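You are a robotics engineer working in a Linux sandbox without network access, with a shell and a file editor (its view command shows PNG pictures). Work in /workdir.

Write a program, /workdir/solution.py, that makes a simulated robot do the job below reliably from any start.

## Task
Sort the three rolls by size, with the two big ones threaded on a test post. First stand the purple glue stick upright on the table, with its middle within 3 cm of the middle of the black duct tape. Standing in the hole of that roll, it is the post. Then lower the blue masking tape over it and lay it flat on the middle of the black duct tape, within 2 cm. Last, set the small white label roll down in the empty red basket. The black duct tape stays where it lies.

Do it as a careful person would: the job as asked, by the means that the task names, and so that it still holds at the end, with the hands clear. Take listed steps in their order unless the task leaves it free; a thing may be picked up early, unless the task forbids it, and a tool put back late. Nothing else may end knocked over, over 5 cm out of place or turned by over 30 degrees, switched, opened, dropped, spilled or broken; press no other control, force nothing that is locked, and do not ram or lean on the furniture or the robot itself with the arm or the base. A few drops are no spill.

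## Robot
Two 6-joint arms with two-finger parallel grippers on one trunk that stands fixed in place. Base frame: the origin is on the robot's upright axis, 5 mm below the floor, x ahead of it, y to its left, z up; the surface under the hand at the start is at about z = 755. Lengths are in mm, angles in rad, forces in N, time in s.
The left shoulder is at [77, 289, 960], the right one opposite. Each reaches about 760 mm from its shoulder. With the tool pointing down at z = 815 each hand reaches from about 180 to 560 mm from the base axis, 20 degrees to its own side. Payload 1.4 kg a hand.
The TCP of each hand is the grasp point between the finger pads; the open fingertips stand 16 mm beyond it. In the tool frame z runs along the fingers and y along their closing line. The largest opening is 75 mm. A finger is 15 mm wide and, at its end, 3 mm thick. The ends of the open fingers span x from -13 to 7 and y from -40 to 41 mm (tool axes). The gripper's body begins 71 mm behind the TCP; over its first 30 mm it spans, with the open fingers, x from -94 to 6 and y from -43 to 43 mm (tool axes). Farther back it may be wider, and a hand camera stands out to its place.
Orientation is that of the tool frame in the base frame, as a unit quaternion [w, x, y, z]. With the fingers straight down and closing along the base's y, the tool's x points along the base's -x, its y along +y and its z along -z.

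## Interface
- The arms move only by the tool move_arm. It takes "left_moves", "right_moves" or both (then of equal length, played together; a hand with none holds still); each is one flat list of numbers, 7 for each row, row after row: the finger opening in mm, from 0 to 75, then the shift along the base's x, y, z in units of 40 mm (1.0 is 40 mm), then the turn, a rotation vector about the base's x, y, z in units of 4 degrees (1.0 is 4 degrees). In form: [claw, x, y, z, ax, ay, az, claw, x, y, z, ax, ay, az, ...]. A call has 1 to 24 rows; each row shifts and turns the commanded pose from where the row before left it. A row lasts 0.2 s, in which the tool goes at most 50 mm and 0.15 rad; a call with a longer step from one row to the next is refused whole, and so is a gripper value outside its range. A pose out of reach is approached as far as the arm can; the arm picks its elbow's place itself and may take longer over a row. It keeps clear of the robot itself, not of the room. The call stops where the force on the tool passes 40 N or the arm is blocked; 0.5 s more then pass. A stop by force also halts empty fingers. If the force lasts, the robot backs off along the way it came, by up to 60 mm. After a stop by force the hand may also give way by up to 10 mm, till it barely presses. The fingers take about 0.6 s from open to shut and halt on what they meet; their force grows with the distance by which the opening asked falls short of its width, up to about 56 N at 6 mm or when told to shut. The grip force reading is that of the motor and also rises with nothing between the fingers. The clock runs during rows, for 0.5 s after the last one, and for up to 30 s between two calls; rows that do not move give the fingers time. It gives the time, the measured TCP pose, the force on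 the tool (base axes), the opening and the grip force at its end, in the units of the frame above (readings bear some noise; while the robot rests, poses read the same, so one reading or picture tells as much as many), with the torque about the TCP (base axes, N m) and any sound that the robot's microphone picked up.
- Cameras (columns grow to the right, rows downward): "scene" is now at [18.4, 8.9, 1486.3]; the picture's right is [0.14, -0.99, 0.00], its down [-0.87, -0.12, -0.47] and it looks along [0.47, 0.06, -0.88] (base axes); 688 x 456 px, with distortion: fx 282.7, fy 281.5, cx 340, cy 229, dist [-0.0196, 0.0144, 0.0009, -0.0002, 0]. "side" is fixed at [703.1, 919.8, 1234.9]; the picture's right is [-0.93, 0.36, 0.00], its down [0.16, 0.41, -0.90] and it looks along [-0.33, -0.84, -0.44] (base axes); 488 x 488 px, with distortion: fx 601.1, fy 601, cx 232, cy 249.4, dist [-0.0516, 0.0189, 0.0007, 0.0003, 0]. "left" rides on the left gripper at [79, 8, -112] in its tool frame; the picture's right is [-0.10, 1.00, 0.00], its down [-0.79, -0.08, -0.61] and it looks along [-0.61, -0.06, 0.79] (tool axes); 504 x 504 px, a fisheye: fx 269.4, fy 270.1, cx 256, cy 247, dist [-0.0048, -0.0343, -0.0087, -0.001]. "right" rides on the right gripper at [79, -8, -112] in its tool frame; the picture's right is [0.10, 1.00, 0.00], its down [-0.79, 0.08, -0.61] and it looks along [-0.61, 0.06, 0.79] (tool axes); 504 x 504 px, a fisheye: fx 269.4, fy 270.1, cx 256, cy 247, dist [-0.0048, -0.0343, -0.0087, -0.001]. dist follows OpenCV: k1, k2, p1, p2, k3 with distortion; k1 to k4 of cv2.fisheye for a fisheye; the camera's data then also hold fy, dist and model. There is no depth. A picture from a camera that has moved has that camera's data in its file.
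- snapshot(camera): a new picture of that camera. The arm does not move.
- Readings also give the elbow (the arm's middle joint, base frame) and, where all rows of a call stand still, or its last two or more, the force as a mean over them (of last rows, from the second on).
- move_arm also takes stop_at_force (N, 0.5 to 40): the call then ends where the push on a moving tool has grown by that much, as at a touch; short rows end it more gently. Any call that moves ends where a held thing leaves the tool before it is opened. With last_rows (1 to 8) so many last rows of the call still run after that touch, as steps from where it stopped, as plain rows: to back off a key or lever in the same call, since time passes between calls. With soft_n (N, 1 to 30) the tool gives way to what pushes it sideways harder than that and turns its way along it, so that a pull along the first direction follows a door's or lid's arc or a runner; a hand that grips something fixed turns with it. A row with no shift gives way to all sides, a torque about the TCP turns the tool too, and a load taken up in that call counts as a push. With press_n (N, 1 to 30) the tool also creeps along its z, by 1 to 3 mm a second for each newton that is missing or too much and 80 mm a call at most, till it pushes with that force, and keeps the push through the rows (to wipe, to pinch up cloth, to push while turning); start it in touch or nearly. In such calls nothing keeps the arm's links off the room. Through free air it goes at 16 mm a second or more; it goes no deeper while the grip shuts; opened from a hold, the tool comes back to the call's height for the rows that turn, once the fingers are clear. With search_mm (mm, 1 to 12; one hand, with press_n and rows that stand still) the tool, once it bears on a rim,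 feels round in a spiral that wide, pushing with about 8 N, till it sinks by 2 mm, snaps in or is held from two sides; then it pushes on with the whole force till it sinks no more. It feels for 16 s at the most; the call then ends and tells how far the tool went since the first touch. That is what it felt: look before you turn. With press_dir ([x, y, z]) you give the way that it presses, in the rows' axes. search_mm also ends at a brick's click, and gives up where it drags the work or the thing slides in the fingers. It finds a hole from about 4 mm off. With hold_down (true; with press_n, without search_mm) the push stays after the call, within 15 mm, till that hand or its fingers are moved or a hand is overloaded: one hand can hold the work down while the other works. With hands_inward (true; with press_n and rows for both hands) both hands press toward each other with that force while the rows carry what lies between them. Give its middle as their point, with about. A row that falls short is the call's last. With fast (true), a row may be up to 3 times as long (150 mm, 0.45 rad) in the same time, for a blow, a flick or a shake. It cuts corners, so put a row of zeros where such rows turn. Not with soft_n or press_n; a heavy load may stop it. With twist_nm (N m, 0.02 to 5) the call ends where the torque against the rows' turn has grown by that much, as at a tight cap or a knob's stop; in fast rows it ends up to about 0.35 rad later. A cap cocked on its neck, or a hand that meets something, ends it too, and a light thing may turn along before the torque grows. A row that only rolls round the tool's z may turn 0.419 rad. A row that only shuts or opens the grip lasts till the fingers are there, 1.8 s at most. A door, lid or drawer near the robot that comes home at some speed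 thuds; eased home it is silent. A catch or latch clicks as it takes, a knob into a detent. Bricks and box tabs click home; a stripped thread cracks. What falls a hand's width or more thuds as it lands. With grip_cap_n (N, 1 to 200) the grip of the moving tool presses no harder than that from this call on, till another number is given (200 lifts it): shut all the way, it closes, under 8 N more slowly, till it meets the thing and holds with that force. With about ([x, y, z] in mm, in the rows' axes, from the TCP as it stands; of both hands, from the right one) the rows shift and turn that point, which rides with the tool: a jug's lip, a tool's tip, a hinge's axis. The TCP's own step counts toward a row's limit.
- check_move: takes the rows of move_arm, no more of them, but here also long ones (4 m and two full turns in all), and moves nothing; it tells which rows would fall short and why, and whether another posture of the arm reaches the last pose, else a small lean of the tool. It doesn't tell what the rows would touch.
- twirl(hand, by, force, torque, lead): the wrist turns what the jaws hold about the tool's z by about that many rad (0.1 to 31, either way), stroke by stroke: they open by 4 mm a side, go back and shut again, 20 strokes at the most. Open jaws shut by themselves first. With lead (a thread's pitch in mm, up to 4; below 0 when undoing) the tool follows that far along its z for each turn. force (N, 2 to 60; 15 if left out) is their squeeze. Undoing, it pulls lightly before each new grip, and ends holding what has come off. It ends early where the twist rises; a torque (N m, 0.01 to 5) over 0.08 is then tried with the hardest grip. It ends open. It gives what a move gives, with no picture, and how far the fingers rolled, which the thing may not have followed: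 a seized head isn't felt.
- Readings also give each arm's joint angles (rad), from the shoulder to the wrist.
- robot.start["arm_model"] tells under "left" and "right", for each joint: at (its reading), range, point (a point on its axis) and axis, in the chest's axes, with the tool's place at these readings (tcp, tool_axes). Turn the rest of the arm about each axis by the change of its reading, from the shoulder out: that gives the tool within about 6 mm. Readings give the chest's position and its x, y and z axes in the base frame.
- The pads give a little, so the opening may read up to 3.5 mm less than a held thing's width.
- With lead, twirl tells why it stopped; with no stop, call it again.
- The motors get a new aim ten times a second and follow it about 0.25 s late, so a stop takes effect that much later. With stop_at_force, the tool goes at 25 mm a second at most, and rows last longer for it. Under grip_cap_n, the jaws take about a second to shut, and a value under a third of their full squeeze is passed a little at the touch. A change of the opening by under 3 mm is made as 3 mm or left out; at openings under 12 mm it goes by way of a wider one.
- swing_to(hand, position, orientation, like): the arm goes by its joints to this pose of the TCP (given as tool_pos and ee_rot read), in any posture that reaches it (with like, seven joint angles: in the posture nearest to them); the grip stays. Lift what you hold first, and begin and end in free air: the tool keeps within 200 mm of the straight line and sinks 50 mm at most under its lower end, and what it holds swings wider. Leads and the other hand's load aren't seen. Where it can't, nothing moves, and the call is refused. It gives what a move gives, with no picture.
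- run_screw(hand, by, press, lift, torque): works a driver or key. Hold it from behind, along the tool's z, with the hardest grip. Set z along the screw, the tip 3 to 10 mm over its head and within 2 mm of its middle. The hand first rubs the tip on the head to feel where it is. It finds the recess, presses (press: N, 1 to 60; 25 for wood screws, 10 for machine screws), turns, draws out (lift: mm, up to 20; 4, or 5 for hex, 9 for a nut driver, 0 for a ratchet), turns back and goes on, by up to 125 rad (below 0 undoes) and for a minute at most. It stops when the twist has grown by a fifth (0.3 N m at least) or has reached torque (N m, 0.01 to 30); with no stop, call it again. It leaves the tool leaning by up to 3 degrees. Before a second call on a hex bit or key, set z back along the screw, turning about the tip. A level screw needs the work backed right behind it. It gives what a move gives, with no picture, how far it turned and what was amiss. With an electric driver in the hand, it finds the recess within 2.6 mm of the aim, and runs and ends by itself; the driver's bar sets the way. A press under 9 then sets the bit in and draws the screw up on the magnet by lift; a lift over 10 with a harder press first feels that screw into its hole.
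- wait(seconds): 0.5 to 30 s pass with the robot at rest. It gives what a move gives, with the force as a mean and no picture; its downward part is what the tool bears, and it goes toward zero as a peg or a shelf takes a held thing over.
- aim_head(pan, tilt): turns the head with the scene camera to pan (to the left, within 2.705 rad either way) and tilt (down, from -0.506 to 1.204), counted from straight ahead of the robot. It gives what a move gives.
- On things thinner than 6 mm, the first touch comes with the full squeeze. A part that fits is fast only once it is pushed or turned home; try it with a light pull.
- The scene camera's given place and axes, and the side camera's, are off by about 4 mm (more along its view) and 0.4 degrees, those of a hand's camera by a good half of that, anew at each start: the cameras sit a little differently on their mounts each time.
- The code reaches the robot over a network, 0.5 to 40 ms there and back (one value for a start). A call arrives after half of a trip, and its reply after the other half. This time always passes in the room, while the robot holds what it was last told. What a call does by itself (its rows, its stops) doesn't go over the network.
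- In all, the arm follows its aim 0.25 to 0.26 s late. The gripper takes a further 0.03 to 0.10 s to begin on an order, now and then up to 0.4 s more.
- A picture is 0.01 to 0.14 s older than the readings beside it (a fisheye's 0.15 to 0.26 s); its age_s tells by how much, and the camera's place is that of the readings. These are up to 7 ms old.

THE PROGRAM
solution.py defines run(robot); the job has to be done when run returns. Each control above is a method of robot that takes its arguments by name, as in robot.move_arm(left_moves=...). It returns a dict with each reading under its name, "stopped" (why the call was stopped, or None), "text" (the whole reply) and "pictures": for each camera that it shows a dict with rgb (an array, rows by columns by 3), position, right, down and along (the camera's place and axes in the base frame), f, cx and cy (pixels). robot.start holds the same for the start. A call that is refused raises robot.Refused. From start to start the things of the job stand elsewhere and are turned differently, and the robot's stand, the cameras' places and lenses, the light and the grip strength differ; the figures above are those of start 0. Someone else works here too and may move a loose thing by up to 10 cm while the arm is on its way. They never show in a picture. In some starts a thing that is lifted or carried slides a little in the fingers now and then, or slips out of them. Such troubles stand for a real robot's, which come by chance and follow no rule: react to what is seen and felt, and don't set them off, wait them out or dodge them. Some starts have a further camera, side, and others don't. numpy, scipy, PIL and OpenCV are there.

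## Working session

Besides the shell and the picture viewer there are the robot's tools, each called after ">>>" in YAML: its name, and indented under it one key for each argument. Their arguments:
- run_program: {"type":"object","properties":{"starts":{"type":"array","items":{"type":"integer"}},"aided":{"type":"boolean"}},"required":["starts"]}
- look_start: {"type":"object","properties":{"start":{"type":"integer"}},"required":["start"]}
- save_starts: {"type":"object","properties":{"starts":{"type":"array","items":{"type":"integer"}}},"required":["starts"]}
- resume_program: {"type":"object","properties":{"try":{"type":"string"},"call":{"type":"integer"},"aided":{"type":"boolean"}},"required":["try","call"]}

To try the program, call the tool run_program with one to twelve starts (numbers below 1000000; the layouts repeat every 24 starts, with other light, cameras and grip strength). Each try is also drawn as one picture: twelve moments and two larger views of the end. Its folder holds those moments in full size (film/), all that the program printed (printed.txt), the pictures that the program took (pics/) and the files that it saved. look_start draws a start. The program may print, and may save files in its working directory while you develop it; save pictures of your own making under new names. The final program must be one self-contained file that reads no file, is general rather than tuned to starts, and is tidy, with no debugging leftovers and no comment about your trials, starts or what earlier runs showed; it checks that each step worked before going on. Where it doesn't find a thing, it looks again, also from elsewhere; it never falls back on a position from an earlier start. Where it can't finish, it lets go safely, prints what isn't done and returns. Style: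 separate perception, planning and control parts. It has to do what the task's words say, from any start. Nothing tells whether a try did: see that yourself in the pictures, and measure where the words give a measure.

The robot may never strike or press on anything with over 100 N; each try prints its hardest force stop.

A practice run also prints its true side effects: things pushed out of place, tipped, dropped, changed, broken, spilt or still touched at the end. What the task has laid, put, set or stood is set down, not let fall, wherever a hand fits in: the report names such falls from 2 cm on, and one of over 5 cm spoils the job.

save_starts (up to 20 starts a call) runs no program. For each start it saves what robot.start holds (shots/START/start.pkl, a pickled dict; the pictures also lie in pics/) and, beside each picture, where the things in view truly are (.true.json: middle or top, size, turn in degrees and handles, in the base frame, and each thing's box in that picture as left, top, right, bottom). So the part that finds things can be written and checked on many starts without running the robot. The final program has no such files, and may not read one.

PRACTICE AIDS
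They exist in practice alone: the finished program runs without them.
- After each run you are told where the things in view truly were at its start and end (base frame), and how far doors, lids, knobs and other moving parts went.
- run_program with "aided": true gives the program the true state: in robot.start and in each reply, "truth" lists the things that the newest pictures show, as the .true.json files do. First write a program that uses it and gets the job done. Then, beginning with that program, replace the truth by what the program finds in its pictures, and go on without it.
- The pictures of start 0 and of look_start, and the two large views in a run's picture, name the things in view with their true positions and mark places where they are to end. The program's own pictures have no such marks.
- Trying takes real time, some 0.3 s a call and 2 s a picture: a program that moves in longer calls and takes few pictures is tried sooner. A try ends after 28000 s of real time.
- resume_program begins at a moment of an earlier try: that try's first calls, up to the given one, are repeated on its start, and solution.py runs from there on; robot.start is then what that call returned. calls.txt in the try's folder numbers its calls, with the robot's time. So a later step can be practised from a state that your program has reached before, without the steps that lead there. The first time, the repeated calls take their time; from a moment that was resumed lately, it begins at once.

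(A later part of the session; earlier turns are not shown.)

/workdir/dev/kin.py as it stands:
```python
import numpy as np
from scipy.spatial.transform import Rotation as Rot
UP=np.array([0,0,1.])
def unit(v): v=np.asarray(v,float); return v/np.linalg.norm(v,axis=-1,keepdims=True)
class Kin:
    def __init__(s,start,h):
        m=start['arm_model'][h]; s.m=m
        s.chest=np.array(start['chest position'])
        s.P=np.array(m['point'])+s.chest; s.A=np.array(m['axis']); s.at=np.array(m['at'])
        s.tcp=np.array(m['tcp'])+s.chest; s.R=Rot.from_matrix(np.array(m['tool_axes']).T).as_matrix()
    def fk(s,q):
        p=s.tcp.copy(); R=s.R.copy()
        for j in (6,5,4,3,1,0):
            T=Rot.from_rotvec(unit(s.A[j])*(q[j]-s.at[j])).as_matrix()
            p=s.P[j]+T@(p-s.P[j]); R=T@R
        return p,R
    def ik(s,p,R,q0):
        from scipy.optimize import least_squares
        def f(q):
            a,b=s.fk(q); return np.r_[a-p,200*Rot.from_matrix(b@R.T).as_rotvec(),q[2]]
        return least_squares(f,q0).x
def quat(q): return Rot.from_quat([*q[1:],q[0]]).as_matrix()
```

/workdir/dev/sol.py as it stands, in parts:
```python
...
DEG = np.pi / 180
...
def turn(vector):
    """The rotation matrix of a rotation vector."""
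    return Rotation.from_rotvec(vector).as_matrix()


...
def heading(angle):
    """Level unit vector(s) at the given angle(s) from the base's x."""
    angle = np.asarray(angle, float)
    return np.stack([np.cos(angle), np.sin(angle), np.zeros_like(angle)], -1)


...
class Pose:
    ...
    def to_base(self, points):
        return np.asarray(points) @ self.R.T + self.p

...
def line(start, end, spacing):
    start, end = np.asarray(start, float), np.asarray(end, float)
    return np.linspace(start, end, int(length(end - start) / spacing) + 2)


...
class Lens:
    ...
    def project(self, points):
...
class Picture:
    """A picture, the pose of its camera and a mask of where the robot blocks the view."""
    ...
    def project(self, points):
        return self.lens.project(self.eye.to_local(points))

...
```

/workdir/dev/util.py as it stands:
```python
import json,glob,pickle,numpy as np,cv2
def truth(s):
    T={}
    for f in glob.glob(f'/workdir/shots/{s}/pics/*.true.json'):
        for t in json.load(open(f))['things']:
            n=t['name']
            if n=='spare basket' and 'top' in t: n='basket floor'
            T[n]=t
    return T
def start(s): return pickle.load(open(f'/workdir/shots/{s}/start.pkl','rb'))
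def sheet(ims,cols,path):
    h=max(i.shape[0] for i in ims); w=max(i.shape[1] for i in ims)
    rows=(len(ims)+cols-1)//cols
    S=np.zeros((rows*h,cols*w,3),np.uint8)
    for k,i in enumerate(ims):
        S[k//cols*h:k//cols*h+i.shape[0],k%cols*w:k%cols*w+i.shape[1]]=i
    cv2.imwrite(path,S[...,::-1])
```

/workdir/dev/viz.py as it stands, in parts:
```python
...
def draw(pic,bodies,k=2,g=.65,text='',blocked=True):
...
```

View /workdir/dev/a.png

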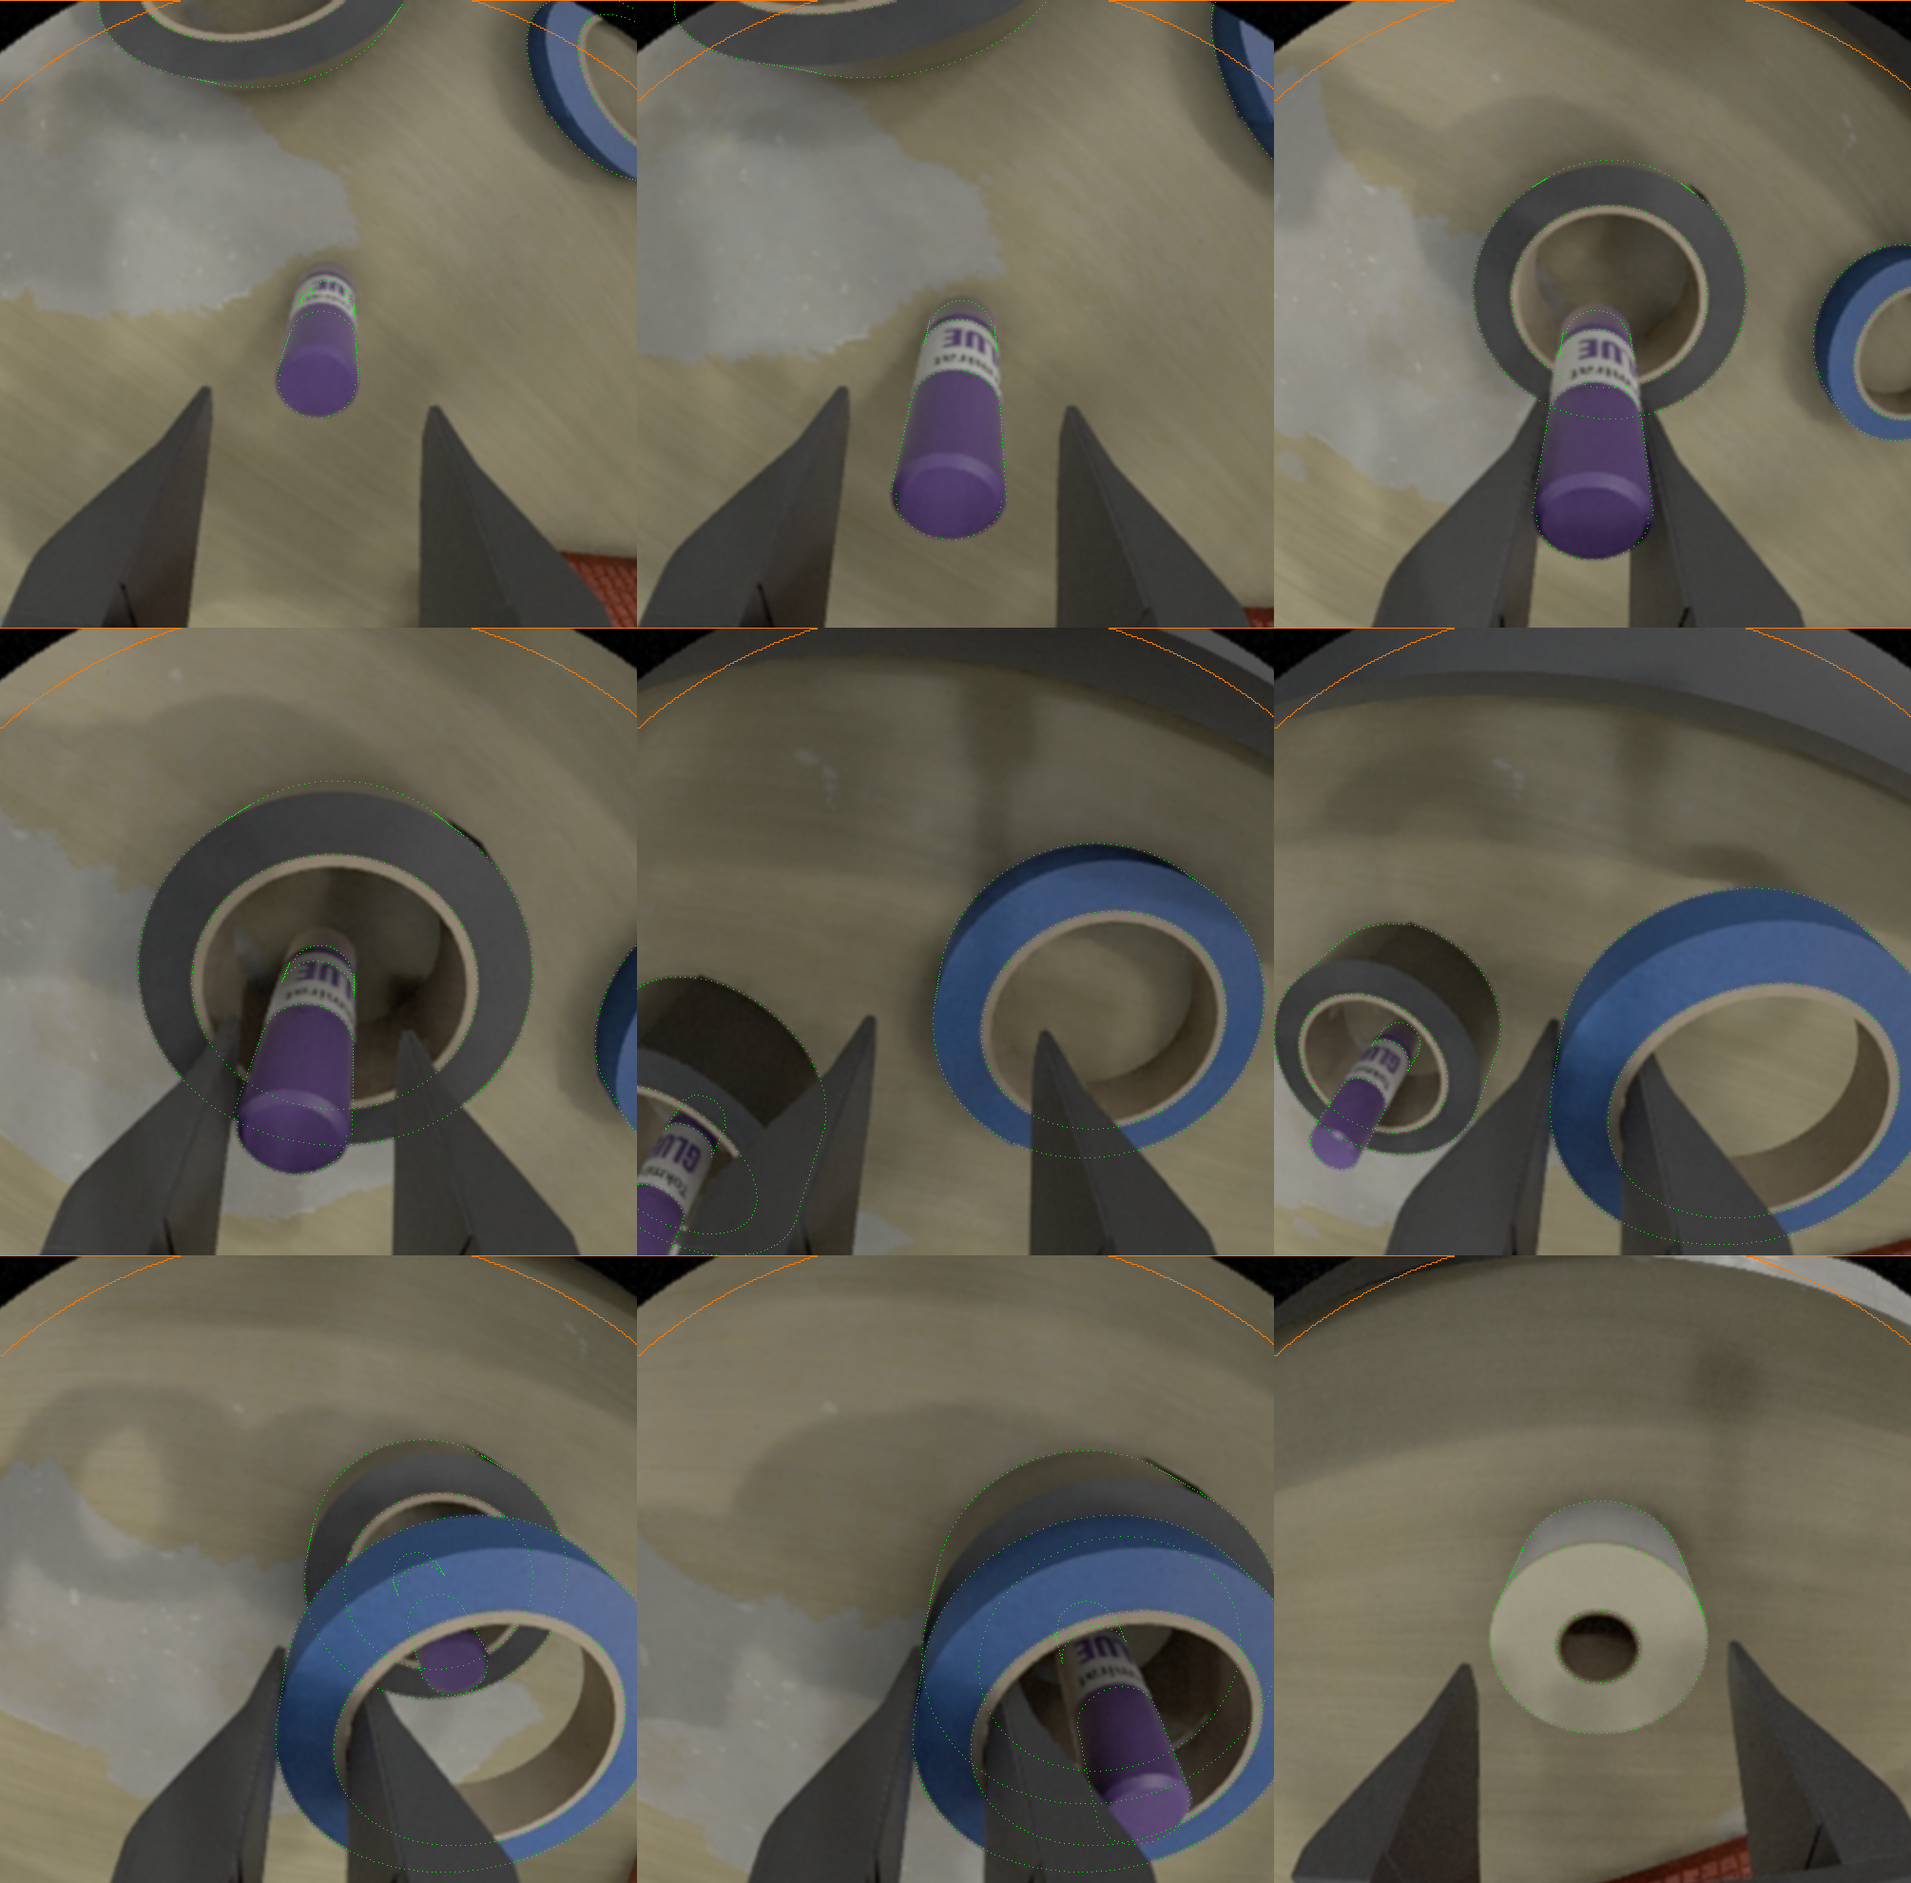

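View /workdir/start0/pics/000_side.png

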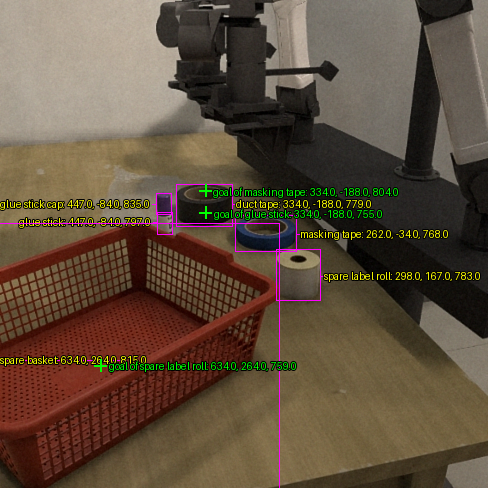

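View /workdir/runs/002_start0/pics/003_scene.png

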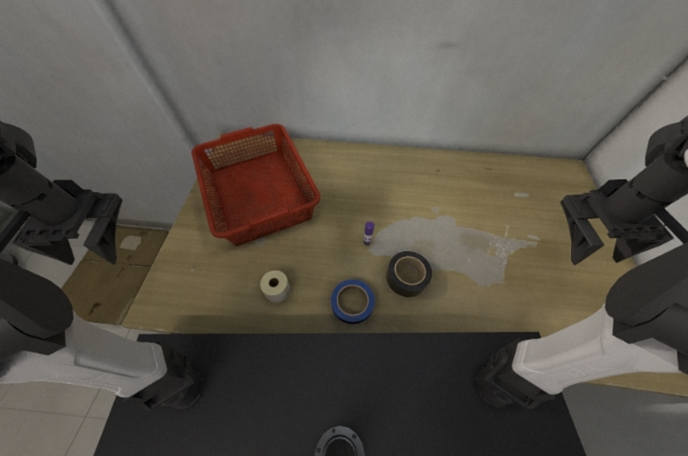

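```bash
cd /workdir/dev; python - <<'E'
from util import *
np.set_printoptions(precision=0,suppress=True,linewidth=200)
for s in range(20):
    T=truth(s); d=start(s)
    print(s,*[n[:5]+str(np.array(T[n]['centre'][:2])) for n in ('glue stick','duct tape','masking tape','spare label roll','spare basket') if n in T], T.get('spare basket',{}).get('yaw'),T['duct tape']['foot_top_z'][0] if 'duct tape' in T else None, list(d['pictures']),np.array(d['left_tool_pos']),np.array(d['right_tool_pos']),d['chest position'])
T=truth(0)
print(T['spare basket'],T.get('basket floor'),T['sorting table'])
print(list(T))
d=start(0)
print(d['arm_model'])
print([k for k in d])
E
cat ../runs/003_start0/printed.txt | cut -c1-170 | head -90
```

```text
0 glue [447. -84.] duct [ 334. -188.] maski[262. -34.] spare[298. 167.] spare[634. 264.] -156.0 755.0 ['scene', 'right', 'left', 'side'] [320. 100. 968.] [ 302. -142.  968.] [-0.0, -0.1, 959.9]
1 glue [505. -26.] duct [ 451. -129.] maski[ 290. -114.] spare[288. 279.] spare[685. 245.] 162.0 757.0 ['scene', 'right', 'left', 'side'] [296. 153. 970.] [255. -91. 996.] [-0.2, 0.1, 960.1]
2 glue [539. -71.] duct [ 577. -203.] maski[ 311. -148.] spare[317. 210.] spare[709. 188.] -72.0 743.0 ['scene', 'right', 'left', 'side'] [318.  99. 956.] [ 293. -159.  993.] [-0.1, -0.1, 960.0]
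3 glue [445. -18.] duct [ 515. -124.] maski[285. -22.] spare[260. 229.] spare[652. 259.] 113.0 746.0 ['scene', 'right', 'left', 'side'] [353. 175. 959.] [323. -79. 959.] [0.1, 0.3, 959.8]
4 glue [ 433. -185.] duct [ 373. -272.] maski[ 239. -283.] spare[276. 109.] spare[556. 162.] -10.0 759.0 ['scene', 'right', 'left', 'side'] [271.  36. 972.] [ 308. -245.  971.] [0.0, -0.1, 959.9]
5 glue [ 445. -187.] duct [ 477. -272.] maski[ 219. -251.] spare[252. -26.] spare[599. 113.] -68.0 754.0 ['scene', 'right', 'left', 'side'] [271.  25. 966.] [ 347. -272.  966.] [0.0, -0.1, 960.0]
6 glue [ 483. -135.] duct [ 565. -244.] maski[ 269. -106.] spare[374. 167.] None 741.0 ['scene', 'right', 'left', 'side'] [266.  54. 954.] [ 346. -184.  954.] [0.2, 0.0, 959.8]
7 glue [592. -20.] duct [ 435. -125.] maski[306.  55.] spare[423. 276.] spare[683. 304.] 93.0 749.0 ['scene', 'right', 'left', 'side'] [339. 206. 963.] [323. -86. 962.] [0.1, -0.0, 959.9]
8 glue [563. -94.] duct [ 413. -258.] maski[392. -33.] spare[292.  97.] None 744.0 ['scene', 'right', 'left', 'side'] [268.  57. 957.] [ 368. -230.  956.] [-0.1, 0.1, 960.1]
9 glue [ 448. -177.] duct [ 508. -295.] maski[ 267. -146.] spare[260. 111.] spare[563. 162.] -72.0 748.0 ['scene', 'right', 'left', 'side'] [266.  60. 962.] [ 337. -256.  960.] [-0.0, -0.0, 960.0]
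10 glue [466.  42.] duct [ 329. -172.] maski[259.  77.] spare[309. 360.] spare[592. 416.] 179.0 741.0 ['scene', 'right', 'left', 'side'] [353. 230. 988.] [265. -56. 954.] [-0.1, -0.1, 960.0]
11 glue [ 516. -135.] duct [ 592. -310.] maski[ 314. -115.] spare[299. 157.] spare[580. 161.] 168.0 752.0 ['scene', 'right', 'left', 'side'] [ 266.   63. 1015.] [ 319. -231. 1010.] [0.1, -0.1, 960.2]
12 glue [461. -40.] duct [ 380. -231.] maski[344. -29.] spare[320. 208.] spare[627. 326.] 99.0 743.0 ['scene', 'right', 'left', 'side'] [354. 176. 956.] [ 314. -108.  956.] [0.1, 0.1, 959.9]
13 glue [551.  10.] duct [559. -90.] maski[297. -56.] spare[359. 206.] spare[636. 349.] 87.0 754.0 ['scene', 'right', 'left', 'side'] [352. 181. 967.] [ 313. -119.  967.] [0.0, 0.1, 959.9]
14 glue [430.   2.] duct [ 254. -109.] maski[236.  64.] spare[246. 256.] spare[581. 348.] -143.0 758.0 ['scene', 'right', 'left', 'side'] [ 311.  242. 1029.] [ 292. -414.  968.] [-0.0, 0.0, 960.0]
15 glue [ 481. -117.] duct [ 352. -261.] maski[285. -90.] spare[245.  72.] None 748.0 ['scene', 'right', 'left', 'side'] [270.  49. 961.] [ 327. -220.  960.] [-0.3, -0.1, 960.2]
16 glue [ 510. -135.] duct [ 431. -286.] maski[ 366. -138.] spare[323.  10.] spare[650. 178.] -160.0 753.0 ['scene', 'right', 'left', 'side'] [271.  24. 965.] [ 285. -172. 1026.] [0.0, -0.1, 960.0]
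17 glue [445.  63.] duct [392. -81.] maski[253. -46.] spare[329. 275.] spare[650. 352.] 138.0 743.0 ['scene', 'right', 'left', 'side'] [330. 215. 975.] [264. -74. 982.] [-0.1, -0.0, 960.2]
18 glue [419. 106.] duct [404. -39.] maski[208. 135.] spare[249. 352.] spare[545. 496.] -1.0 741.0 ['scene', 'right', 'left', 'side'] [345. 394. 954.] [271. -18. 981.] [-0.0, 0.3, 960.0]
19 glue [548.   2.] duct [ 541. -102.] maski[344. -74.] spare[326. 278.] spare[582. 301.] -81.0 752.0 ['scene', 'right', 'left', 'side'] [ 305.  136. 1001.] [319. -93. 965.] [-0.1, 0.1, 959.9]
{'name': 'spare basket', 'centre': [634.0, 264.0, 815.0], 'size': [394.0, 314.0, 120.0], 'yaw': -156.0, 'tilt': 0, 'foot_top_z': [755.0, 875.0], 'box': [236, 201, 454, 391]} {'name': 'spare basket', 'top': [634.0, 264.0, 759.0], 'size': [320.0, 244.0], 'yaw': -156.0} {'name': 'sorting table', 'top': [500.0, -172.0, 755.0], 'size': [1340.0, 715.0], 'yaw': -97.0}
['glue stick', 'sorting table', 'masking tape', 'duct tape', 'spare label roll', 'basket floor', 'glue stick cap', 'spare basket']
{'left': {'at': [0.58381, 0.35099, 0.0, 1.45875, 1.32977, 1.57621, 0.58486], 'range': [[-2.58309, 3.01942], [-1.53589, 2.05949], [0.0, 0.0], [0.03491, 3.05433], [-1.53589, 1.53589], [0.03491, 3.10669], [-2.05949, 2.05949]], 'point': [[60.0, 300.0, -40.9], [76.7, 289.0, 0.0], [76.7, 289.0, 0.0], [152.4, 238.9, 247.9], [362.9, 99.9, 248.2], [396.0, 78.0, 174.3], [363.2, 99.9, 138.9]], 'axis': [[0.0, 0.0, -1.0], [0.5512, 0.8344, 0.0], [0.0, 0.0, 0.0], [0.5512, 0.8344, 0.0], [0.5512, 0.8344, 0.0], [0.8344, -0.5512, 0.0022], [-0.0048, -0.0033, 1.0]], 'slides': [False, False, False, False, False, False, False], 'tcp': [319.8, 100.3, 7.7], 'tool_axes': [[-1.0, -0.001, -0.0048], [-0.001, 1.0, 0.0033], [0.0048, 0.0033, -1.0]]}, 'right':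 {'at': [0.50091, 0.2049, 0.0, 1.64742, 1.28561, 1.56364, 0.50318], 'range': [[-2.58309, 3.01942], [-1.53589, 2.05949], [0.0, 0.0], [0.03491, 3.05433], [-1.53589, 1.53589], [0.03491, 3.10669], [-2.05949, 2.05949]], 'point': [[60.0, -300.0, -40.9], [77.5, -290.4, 0.0], [77.5, -290.4, 0.0], [124.7, -264.6, 258.5], [345.7, -143.5, 248.1], [380.6, -124.4, 174.2], [346.0, -143.1, 138.8]], 'axis': [[0.0, 0.0, 1.0], [-0.4803, 0.8771, 0.0], [0.0, 0.0, 0.0], [-0.4803, 0.8771, 0.0], [-0.4803, 0.8771, 0.0], [-0.8771, -0.4803, -0.0037], [-0.0002, 0.008, -1.0]], 'slides': [False, False, False, False, False, False, False], 'tcp': [301.9, -142.0, 7.8], 'tool_axes': [[-1.0, 0.0021, 0.0002], [0.0021, 1.0, 0.008], [-0.0002, 0.008, -1.0]]}}
['stopped', 'text', 't', 'left_tool_pos', 'left_ee_rot', 'left_force', 'left_ft_torque', 'left_grip_width', 'left_grasp_force', 'left_joint angles', 'left_elbow', 'right_tool_pos', 'right_ee_rot', 'right_force', 'right_ft_torque', 'right_grip_width', 'right_grasp_force', 'right_joint angles', 'right_elbow', 'chest position', 'chest axes', 'head pan, tilt', 'pictures', 'arm_model']
park left aim [250. 450. 990.] err [-1.9 -4.  -0.1] [ 0.3  0.1 -0.2] F [-2.9, -2.8, -2.8] g 75.0 0.0 None []
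over right aim [447. -84. 925.] err [-5.3 -1.7  3.9] [ 0.6 -0.6 -1.2] F [8.3, 5.5, 2.6] g 75.0 0.0 None ['right hand out of reach, approached as far as the arm can: row 6
   snap g170 [('glue stick', [447.0, -84.0, 797.0], 0), ('masking tape', [262.0, -34.0, 768.0], 0), ('duct tape', [334.0, -188.0, 779.0], 0), ('spare label roll', [298.0,
 right aim [441.7 -85.7 928.9] err [-0.9 -0.3  0.6] [-0.3  0.3  0.3] F [-6.4, -2.5, -0.3] g 49.9 0.1 None []
   snap open50 [('glue stick', [447.0, -84.0, 797.0], 0), ('masking tape', [262.0, -34.0, 768.0], 0), ('duct tape', [334.0, -188.0, 779.0], 0), ('spare label roll', [298.
 right aim [441.7 -85.7 928.9] err [-0.2 -0.1  0.4] [-0.1  0.1  0.3] F [1.1, 1.5, 1.0] g 25.1 0.0 None []
   snap open25 [('glue stick', [447.0, -84.0, 797.0], 0), ('masking tape', [262.0, -34.0, 768.0], 0), ('duct tape', [334.0, -188.0, 779.0], 0), ('spare label roll', [298.
 right aim [441.7 -85.7 928.9] err [-0.9 -0.5  1.3] [-0.3  0.4  0.3] F [-6.0, -3.6, -1.9] g 0.0 43.1 None []
   snap open0 [('glue stick', [447.0, -84.0, 797.0], 0), ('masking tape', [262.0, -34.0, 768.0], 0), ('duct tape', [334.0, -188.0, 779.0], 0), ('spare label roll', [298.0
 right aim [441.7 -85.7 928.9] err [-0.3 -0.4 -1.9] [-0.3  0.5  0.3] F [-0.1, 0.6, -0.1] g 60.3 0.0 None []
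hover right aim [447. -84. 880.] err [-0.8  1.9 -0.1] [-0.3  0.4  0.4] F [3.5, 1.1, 0.8] g 60.3 0.0 None []
  fine right aim [447.8 -85.9 880.1] err [-1.3  2.6 -0.8] [-0.3  0.5  0.4] F [-1.0, 0.7, 0.6] g 60.3 0.0 None []
   snap g125 [('glue stick', [447.0, -84.0, 797.0], 0), ('masking tape', [262.0, -34.0, 768.0], 0), ('duct tape', [334.0, -188.0, 779.0], 0), ('spare label roll', [298.0,
down right aim [447. -84. 827.] err [0.4 1.6 3.4] [ 0.  -0.2  0.3] F [0.0, -0.1, 1.9] g 60.3 0.1 None []
  fine right aim [446.6 -85.6 823.6] err [0.5 1.8 3.7] [-0.1 -0.1  0.3] F [1.1, 0.9, 0.9] g 60.3 0.1 None []
   snap g72 [('glue stick', [447.0, -84.0, 797.0], 0), ('masking tape', [262.0, -34.0, 768.0], 0), ('duct tape', [334.0, -188.0, 779.0], 0), ('spare label roll', [298.0, 
close right aim [446.6 -85.6 823.6] err [ 0.6  1.2 -0.6] [-0.1  0.1  0.3] F [5.9, 4.4, -0.3] g 23.9 16.1 None []
   snap gclosed [('glue stick', [447.0, -84.0, 798.0], 2), ('masking tape', [262.0, -34.0, 768.0], 0), ('duct tape', [334.0, -188.0, 779.0], 0), ('spare label roll', [298
lift right aim [446.6 -85.6 893.6] err [ -1.5   0.1 -10.4] [-0.7  1.   0.3] F [-1.1, -0.5, -2.1] g 23.9 16.6 None []
   snap glift [('glue stick', [446.0, -85.0, 858.0], 2), ('masking tape', [262.0, -34.0, 768.0], 0), ('duct tape', [334.0, -188.0, 779.0], 0), ('spare label roll', [298.0
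carry right aim [ 334. -188.  897.] err [-1.5 -1.7 -6.3] [-0.7  0.9  0.3] F [4.4, 1.8, -0.1] g 23.9 16.1 None []
  fine right aim [ 335.5 -186.3  903.3] err [-5.7 -3.7 -9.9] [-0.9  1.3  0.3] F [-0.1, -0.4, -2.4] g 23.9 17.0 None []
  fine right aim [ 339.7 -184.3  906.9] err [-3.1 -2.5 -6.6] [-0.5  0.2  0.4] F [-2.8, -1.4, -1.7] g 23.9 16.1 None []
   snap gover [('glue stick', [338.0, -189.0, 877.0], 2), ('masking tape', [262.0, -34.0, 768.0], 0), ('duct tape', [334.0, -188.0, 779.0], 0), ('spare label roll', [298.
lower right aim [ 339.7 -184.3  861.9] err [-0.3 -0.6 -0.2] [-0.2 -0.3  0.3] F [0.5, -0.9, 1.3] g 23.9 16.1 None []
   snap glow [('glue stick', [341.0, -187.0, 839.0], 2), ('masking tape', [262.0, -34.0, 768.0], 0), ('duct tape', [334.0, -188.0, 779.0], 0), ('spare label roll', [298.0
touch right aim [ 339.7 -184.3  857.9] err [ 1.  -0.4 -0.3] [-0.3 -0.2  0.3] F [2.8, 1.1, 1.1] g 23.9 15.8 None []
touch right aim [ 339.7 -184.3  853.9] err [ 1.3 -0.1 -0.4] [-0.2 -0.3  0.3] F [-0.6, -0.7, 1.8] g 23.9 16.4 None []
touch right aim [ 339.7 -184.3  849.9] err [ 1.8 -0.1  0. ] [-0.2 -0.3  0.3] F [-0.1, 0.4, 1.8] g 23.9 16.2 None []
touch right aim [ 339.7 -184.3  845.9] err [ 0.9 -0.6  0.4] [-0.2 -0.3  0.3] F [-1.2, -0.2, 1.3] g 23.9 16.0 None []
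touch right aim [ 339.7 -184.3  841.9] err [ 1.5 -0.3 -0.3] [-0.3 -0.2  0.3] F [2.7, 1.6, 0.8] g 23.9 16.3 None []
touch right aim [ 339.7 -184.3  837.9] err [2.  0.3 0.7] [-0.2 -0.3  0.3] F [0.2, -0.7, 2.2] g 23.9 16.1 None []
touch right aim [ 339.7 -184.3  833.9] err [ 2.  -0.4  0.2] [-0.2 -0.3  0.3] F [-0.2, -1.1, 0.6] g 23.9 16.0 None []
touch right aim [ 339.7 -184.3  829.9] err [ 1.2 -0.6  0.3] [-0.3 -0.2  0.3] F [0.9, 0.0, 0.7] g 23.9 16.2 None []
touch right aim [ 339.7 -184.3  825.9] err [ 1.4 -0.4  0.4] [-0.3 -0.2  0.3] F [-0.2, -0.3, 0.9] g 23.9 16.2 None []
   snap gtouch [('glue stick', [342.0, -187.0, 803.0], 2), ('masking tape', [262.0, -34.0, 768.0], 0), ('duct tape', [334.0, -188.0, 779.0], 0), ('spare label roll', [298
open right aim [ 339.7 -184.3  825.9] err [ 1.7 -0.8 -0.1] [-0.2 -0.3  0.3] F [-0.1, 0.9, 1.5] g 44.9 0.0 None []
   snap gopen [('glue stick', [343.0, -187.0, 797.0], 1), ('masking tape', [262.0, -34.0, 768.0], 0), ('duct tape', [334.0, -188.0, 779.0], 0), ('spare label roll', [298.
up right aim [ 339.7 -184.3  915.9] err [-1.  -1.9 -8.7] [-0.7  1.   0.3] F [0.5, 0.4, -1.7] g 44.9 0.2 None []
   snap gup [('glue stick', [344.0, -188.0, 797.0], 0), ('masking tape', [262.0, -34.0, 768.0], 0), ('duct tape', [334.0, -188.0, 779.0], 0), ('spare label roll', [298.0,
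over right aim [262. -81. 905.] err [-1.   0.8 -5.1] [-0.2  0.7  0.6] F [0.9, 0.0, 0.1] g 44.9 0.1 None []
   snap b150 [('glue stick', [344.0, -188.0, 797.0], 0), ('masking tape', [262.0, -34.0, 768.0], 0), ('duct tape', [334.0, -188.0, 779.0], 0), ('spare label roll', [298.0
hover right aim [262. -81. 815.] err [1.2 2.3 2.2] [0.3 0.1 0.3] F [-0.7, -0.8, 3.3] g 44.9 0.0 None []
  fine right aim [260.8 -83.3 812.8] err [0.8 1.1 0.3] [0.1 0.5 0.2] F [-0.2, 0.9, 2.1] g 44.9 0.0 None []
  fine right aim [261.2 -82.1 814.7] err [-0.6  0.3 -1.5] [0.1 0.5 0.3] F [-0.1, 0.3, 1.1] g 44.9 0.1 None []
   snap b60 [('glue stick', [344.0, -188.0, 797.0], 0), ('masking tape', [262.0, -34.0, 768.0], 0), ('duct tape', [334.0, -188.0, 779.0], 0), ('spare label roll', [298.0,
down right aim [262. -81. 777.] err [2.  1.6 1.1] [0.2 0.2 0.2] F [-0.5, 0.2, 1.6] g 44.9 0.1 None []
  fine right aim [260.  -82.6 775.9] err [ 1.   0.2 -0.4] [-0.1  0.6  0.2] F [0.4, 1.5, 0.7] g 44.9 0.1 None []
  fine right aim [261.  -81.2 777.4] err [-0.3 -1.  -1.9] [-0.1  0.6  0.3] F [-1.0, -0.6, 1.0] g 44.9 0.2 None []
   snap b22 [('glue stick', [344.0, -188.0, 797.0], 0), ('masking tape', [262.0, -34.0, 768.0], 0), ('duct tape', [334.0, -188.0, 779.0], 0), ('spare label roll', [298.0,
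close right aim [261.  -81.2 777.4] err [ 0.1 -0.1 -1.9] [0.2 0.5 0.3] F [-1.0, 0.7, 2.4] g 19.3 56.2 None []
   snap bclosed [('glue stick', [344.0, -188.0, 797.0], 0), ('masking tape', [268.0, -36.0, 768.0], 0), ('duct tape', [334.0, -188.0, 779.0], 0), ('spare label roll', [29
lift right aim [261.  -81.2 897.4] err [ -3.5  -3.1 -11.3] [-0.8  1.6  0.5] F [0.7, 0.6, -2.8] g 19.3 56.6 None []
   snap blift [('glue stick', [344.0, -188.0, 797.0], 0), ('masking tape', [264.0, -39.0, 876.0], 1), ('duct tape', [334.0, -188.0, 779.0], 0), ('spare label roll', [298.
carry right aim [ 334. -235.  897.] err [-2.1 -0.8 -2.9] [-0.1  0.3  0.2] F [-7.8, -0.1, -1.5] g 19.3 56.0 None []
  fine right aim [ 336.1 -234.2  899.9] err [-2.1 -0.9 -3.4] [-0.1  0.5  0.2] F [-4.4, -0.6, -1.2] g 19.3 56.8 None []
   snap bover [('glue stick', [344.0, -188.0, 797.0], 0), ('masking tape', [339.0, -189.0, 889.0], 1), ('duct tape', [334.0, -188.0, 779.0], 0), ('spare label roll', [298
lower right aim [ 336.1 -234.2  854.9] err [ 1.5  1.2 -0.7] [-0.1  0.2  0.5] F [-0.3, -0.9, 2.7] g 19.3 56.0 None []
   snap blow [('glue stick', [344.0, -188.0, 797.0], 0), ('masking tape', [343.0, -189.0, 847.0], 1), ('duct tape', [334.0, -188.0, 779.0], 0), ('spare label roll', [298.
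touch right aim [ 336.1 -234.2  850.9] err [ 1.3 -0.1 -1.3] [-0.1  0.2  0.3] F [-0.1, -0.3, 0.4] g 19.3 56.2 None []
touch right aim [ 336.1 -234.2  846.9] err [ 0.9  0.9 -0.2] [-0.1  0.2  0.5] F [-3.0, -1.3, 0.7] g 19.3 55.4 None []
touch right aim [ 336.1 -234.2  842.9] err [ 1.3  0.4 -1.2] [-0.1  0.2  0.3] F [0.8, -0.3, 0.4] g 19.3 56.2 None []
touch right aim [ 336.1 -234.2  838.9] err [ 0.9  0.1 -0.6] [-0.1  0.3  0.3] F [-3.1, -1.2, 1.1] g 19.3 56.1 None []
touch right aim [ 336.1 -234.2  834.9] err [ 0.6  0.  -1.4] [-0.1  0.2  0.3] F [-0.2, -0.5, 0.2] g 19.3 55.9 None []
touch right aim [ 336.1 -234.2  830.9] err [ 1.5 -0.6 -0.6] [-0.1  0.2  0.2] F [-2.6, 0.1, 1.9] g 19.3 56.3 None []
touch right aim [ 336.1 -234.2  826.9] err [ 1.4  0.1 -0.5] [-0.1  0.2  0.3] F [0.6, 0.2, 1.1] g 19.3 55.8 None []
touch right aim [ 336.1 -234.2  822.9] err [1.1 0.  0.6] [-0.1  0.2  0.3] F [-0.3, 0.0, 1.6] g 19.3 56.2 None []
touch right aim [ 336.1 -234.2  818.9] err [2.5 0.8 3.7] [ 0.2 -0.2  0.3] F [-0.2, 0.4, 3.9] g 19.3 56.1 None []
   snap btouch [('glue stick', [344.0, -188.0, 797.0], 0), ('masking tape', [343.0, -188.0, 816.0], 0), ('duct tape', [334.0, -188.0, 779.0], 0), ('spare label roll', [29
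open right aim [ 336.1 -234.2  818.9] err [2.1 1.  2.2] [0.1 0.  0.3] F [-0.5, 0.1, 2.5] g 28.3 0.0 None []
   snap bopen [('glue stick', [344.0, -188.0, 797.0], 0), ('masking tape', [343.0, -188.0, 816.0], 0), ('duct tape', [334.0, -188.0, 779.0], 0), ('spare label roll', [298
up right aim [ 336.1 -234.2  908.9] err [-3.1  0.6 -6.7] [-0.2  1.6  0.3] F [3.2, -0.6, -1.6] g 28.3 0.1 None []
   snap bup [('glue stick', [344.0, -188.0, 797.0], 0), ('masking tape', [342.0, -189.0, 816.0], 0), ('duct tape', [334.0, -188.0, 779.0], 0), ('spare label roll', [298.0
park right aim [ 250. -450.  990.] err [-1.8  1.7 -0.7] [-0.3  0.5  0.3] F [-3.5, 2.7, -1.8] g 28.3 0.0 None []
over left aim [298. 167. 905.] err [-3.4  2.8 -0.6] [0.  0.3 0.1] F [-5.1, 4.4, -1.6] g 75.0 0.1 None []
   snap w150 [('glue stick', [344.0, -188.0, 797.0], 0), ('masking tape', [342.0, -189.0, 816.0], 0), ('duct tape', [334.0, -188.0, 779.0], 0), ('spare label roll', [298.
hover left aim [298. 167. 840.] err [ 2.3 -1.   2.5] [-0.3 -0.3  0.2] F [-0.4, -0.2, 2.1] g 75.0 0.1 None []
  fine left aim [295.7 168.  837.5] err [ 1.2 -0.4  1.3] [-0.2  0.   0.2] F [-0.2, 0.1, 1.3] g 75.0 0.0 None []
   snap w85 [('glue stick', [344.0, -188.0, 797.0], 0), ('masking tape', [342.0, -189.0, 816.0], 0), ('duct tape', [334.0, -188.0, 779.0], 0), ('spare label roll', [298.0
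 left aim [295.7 168.  837.5] err [0.9 0.2 0.5] [-0.2  0.   0.3] F [0.9, -1.2, 1.0] g 49.9 0.1 None []
   snap open50 [('glue stick', [344.0, -188.0, 797.0], 0), ('masking tape', [342.0, -189.0, 816.0], 0), ('duct tape', [334.0, -188.0, 779.0], 0), ('spare label roll', [29
 left aim [295.7 168.  837.5] err [0.7 0.  0.3] [ 0.  -0.1  0.1] F [-0.3, 1.2, 0.6] g 25.1 0.0 None []
   snap open25 [('glue stick', [344.0, -188.0, 797.0], 0), ('masking tape', [342.0, -189.0, 816.0], 0), ('duct tape', [334.0, -188.0, 779.0], 0), ('spare label roll', [29
 left aim [295.7 168.  837.5] err [0.5 0.4 0. ] [ 0.  -0.1  0.2] F [0.4, -0.4, 0.0] g 0.0 43.1 None []
   snap open0 [('glue stick', [344.0, -188.0, 797.0], 0), ('masking tape', [342.0, -189.0, 816.0], 0), ('duct tape', [334.0, -188.0, 779.0], 0), ('spare label roll', [298
```

```bash
cd /workdir/dev; cat > t3.py <<'E'
from viz import *
from kin import quat
def rr(a,b,r,z,n=12):
    P=[]
    for k,(sx,sy) in enumerate(((1,1),(-1,1),(-1,-1),(1,-1))):
        P+=list(np.array([sx*(a-r),sy*(b-r),z])+r*heading(np.linspace(0,np.pi/2,n)+k*np.pi/2))
    P.append(P[0]); return np.vstack([line(p,q,6) for p,q in zip(P,P[1:])])
ims=[]
for s,cam in ((0,'side'),(9,'side'),(2,'side'),(14,'scene')):
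    d=start(s); T=truth(s); b=T['spare basket']; pic=Picture(d['pictures'][cam])
    pose=Pose(np.array([*b['centre'][:2],b['foot_top_z'][0]]),turn(UP*b['yaw']*DEG))
    k=2 if cam=='side' else 4
    im=draw(pic,[],k,blocked=False)
    def dots(P,c):
        for u in pic.project(P): cv2.circle(im,tuple(np.round((u+.5)*k-.5).astype(int).tolist()),1,c,-1)
    dots(pose.to_base(rr(197,157,35,110)),(0,255,0)); dots(pose.to_base(rr(168,130,25,0)),(0,255,255))
    for h in ('left','right'):
        t=Pose(np.array(d[h+'_tool_pos']),quat(d[h+'_ee_rot']))
        dots(t.to_base(line([0,0,-112],[85,0,-120],10)),(255,255,0))
    dots(line([150,-400,893],[150,400,893],20),(255,0,255)); dots(line([150,-400,833],[150,400,833],20),(255,0,255))
    ims.append(im if cam=='side' else im[500:1476,700:1676])
sheet(ims,2,'a.png')
E
python t3.py
```

```text
(no output)
```

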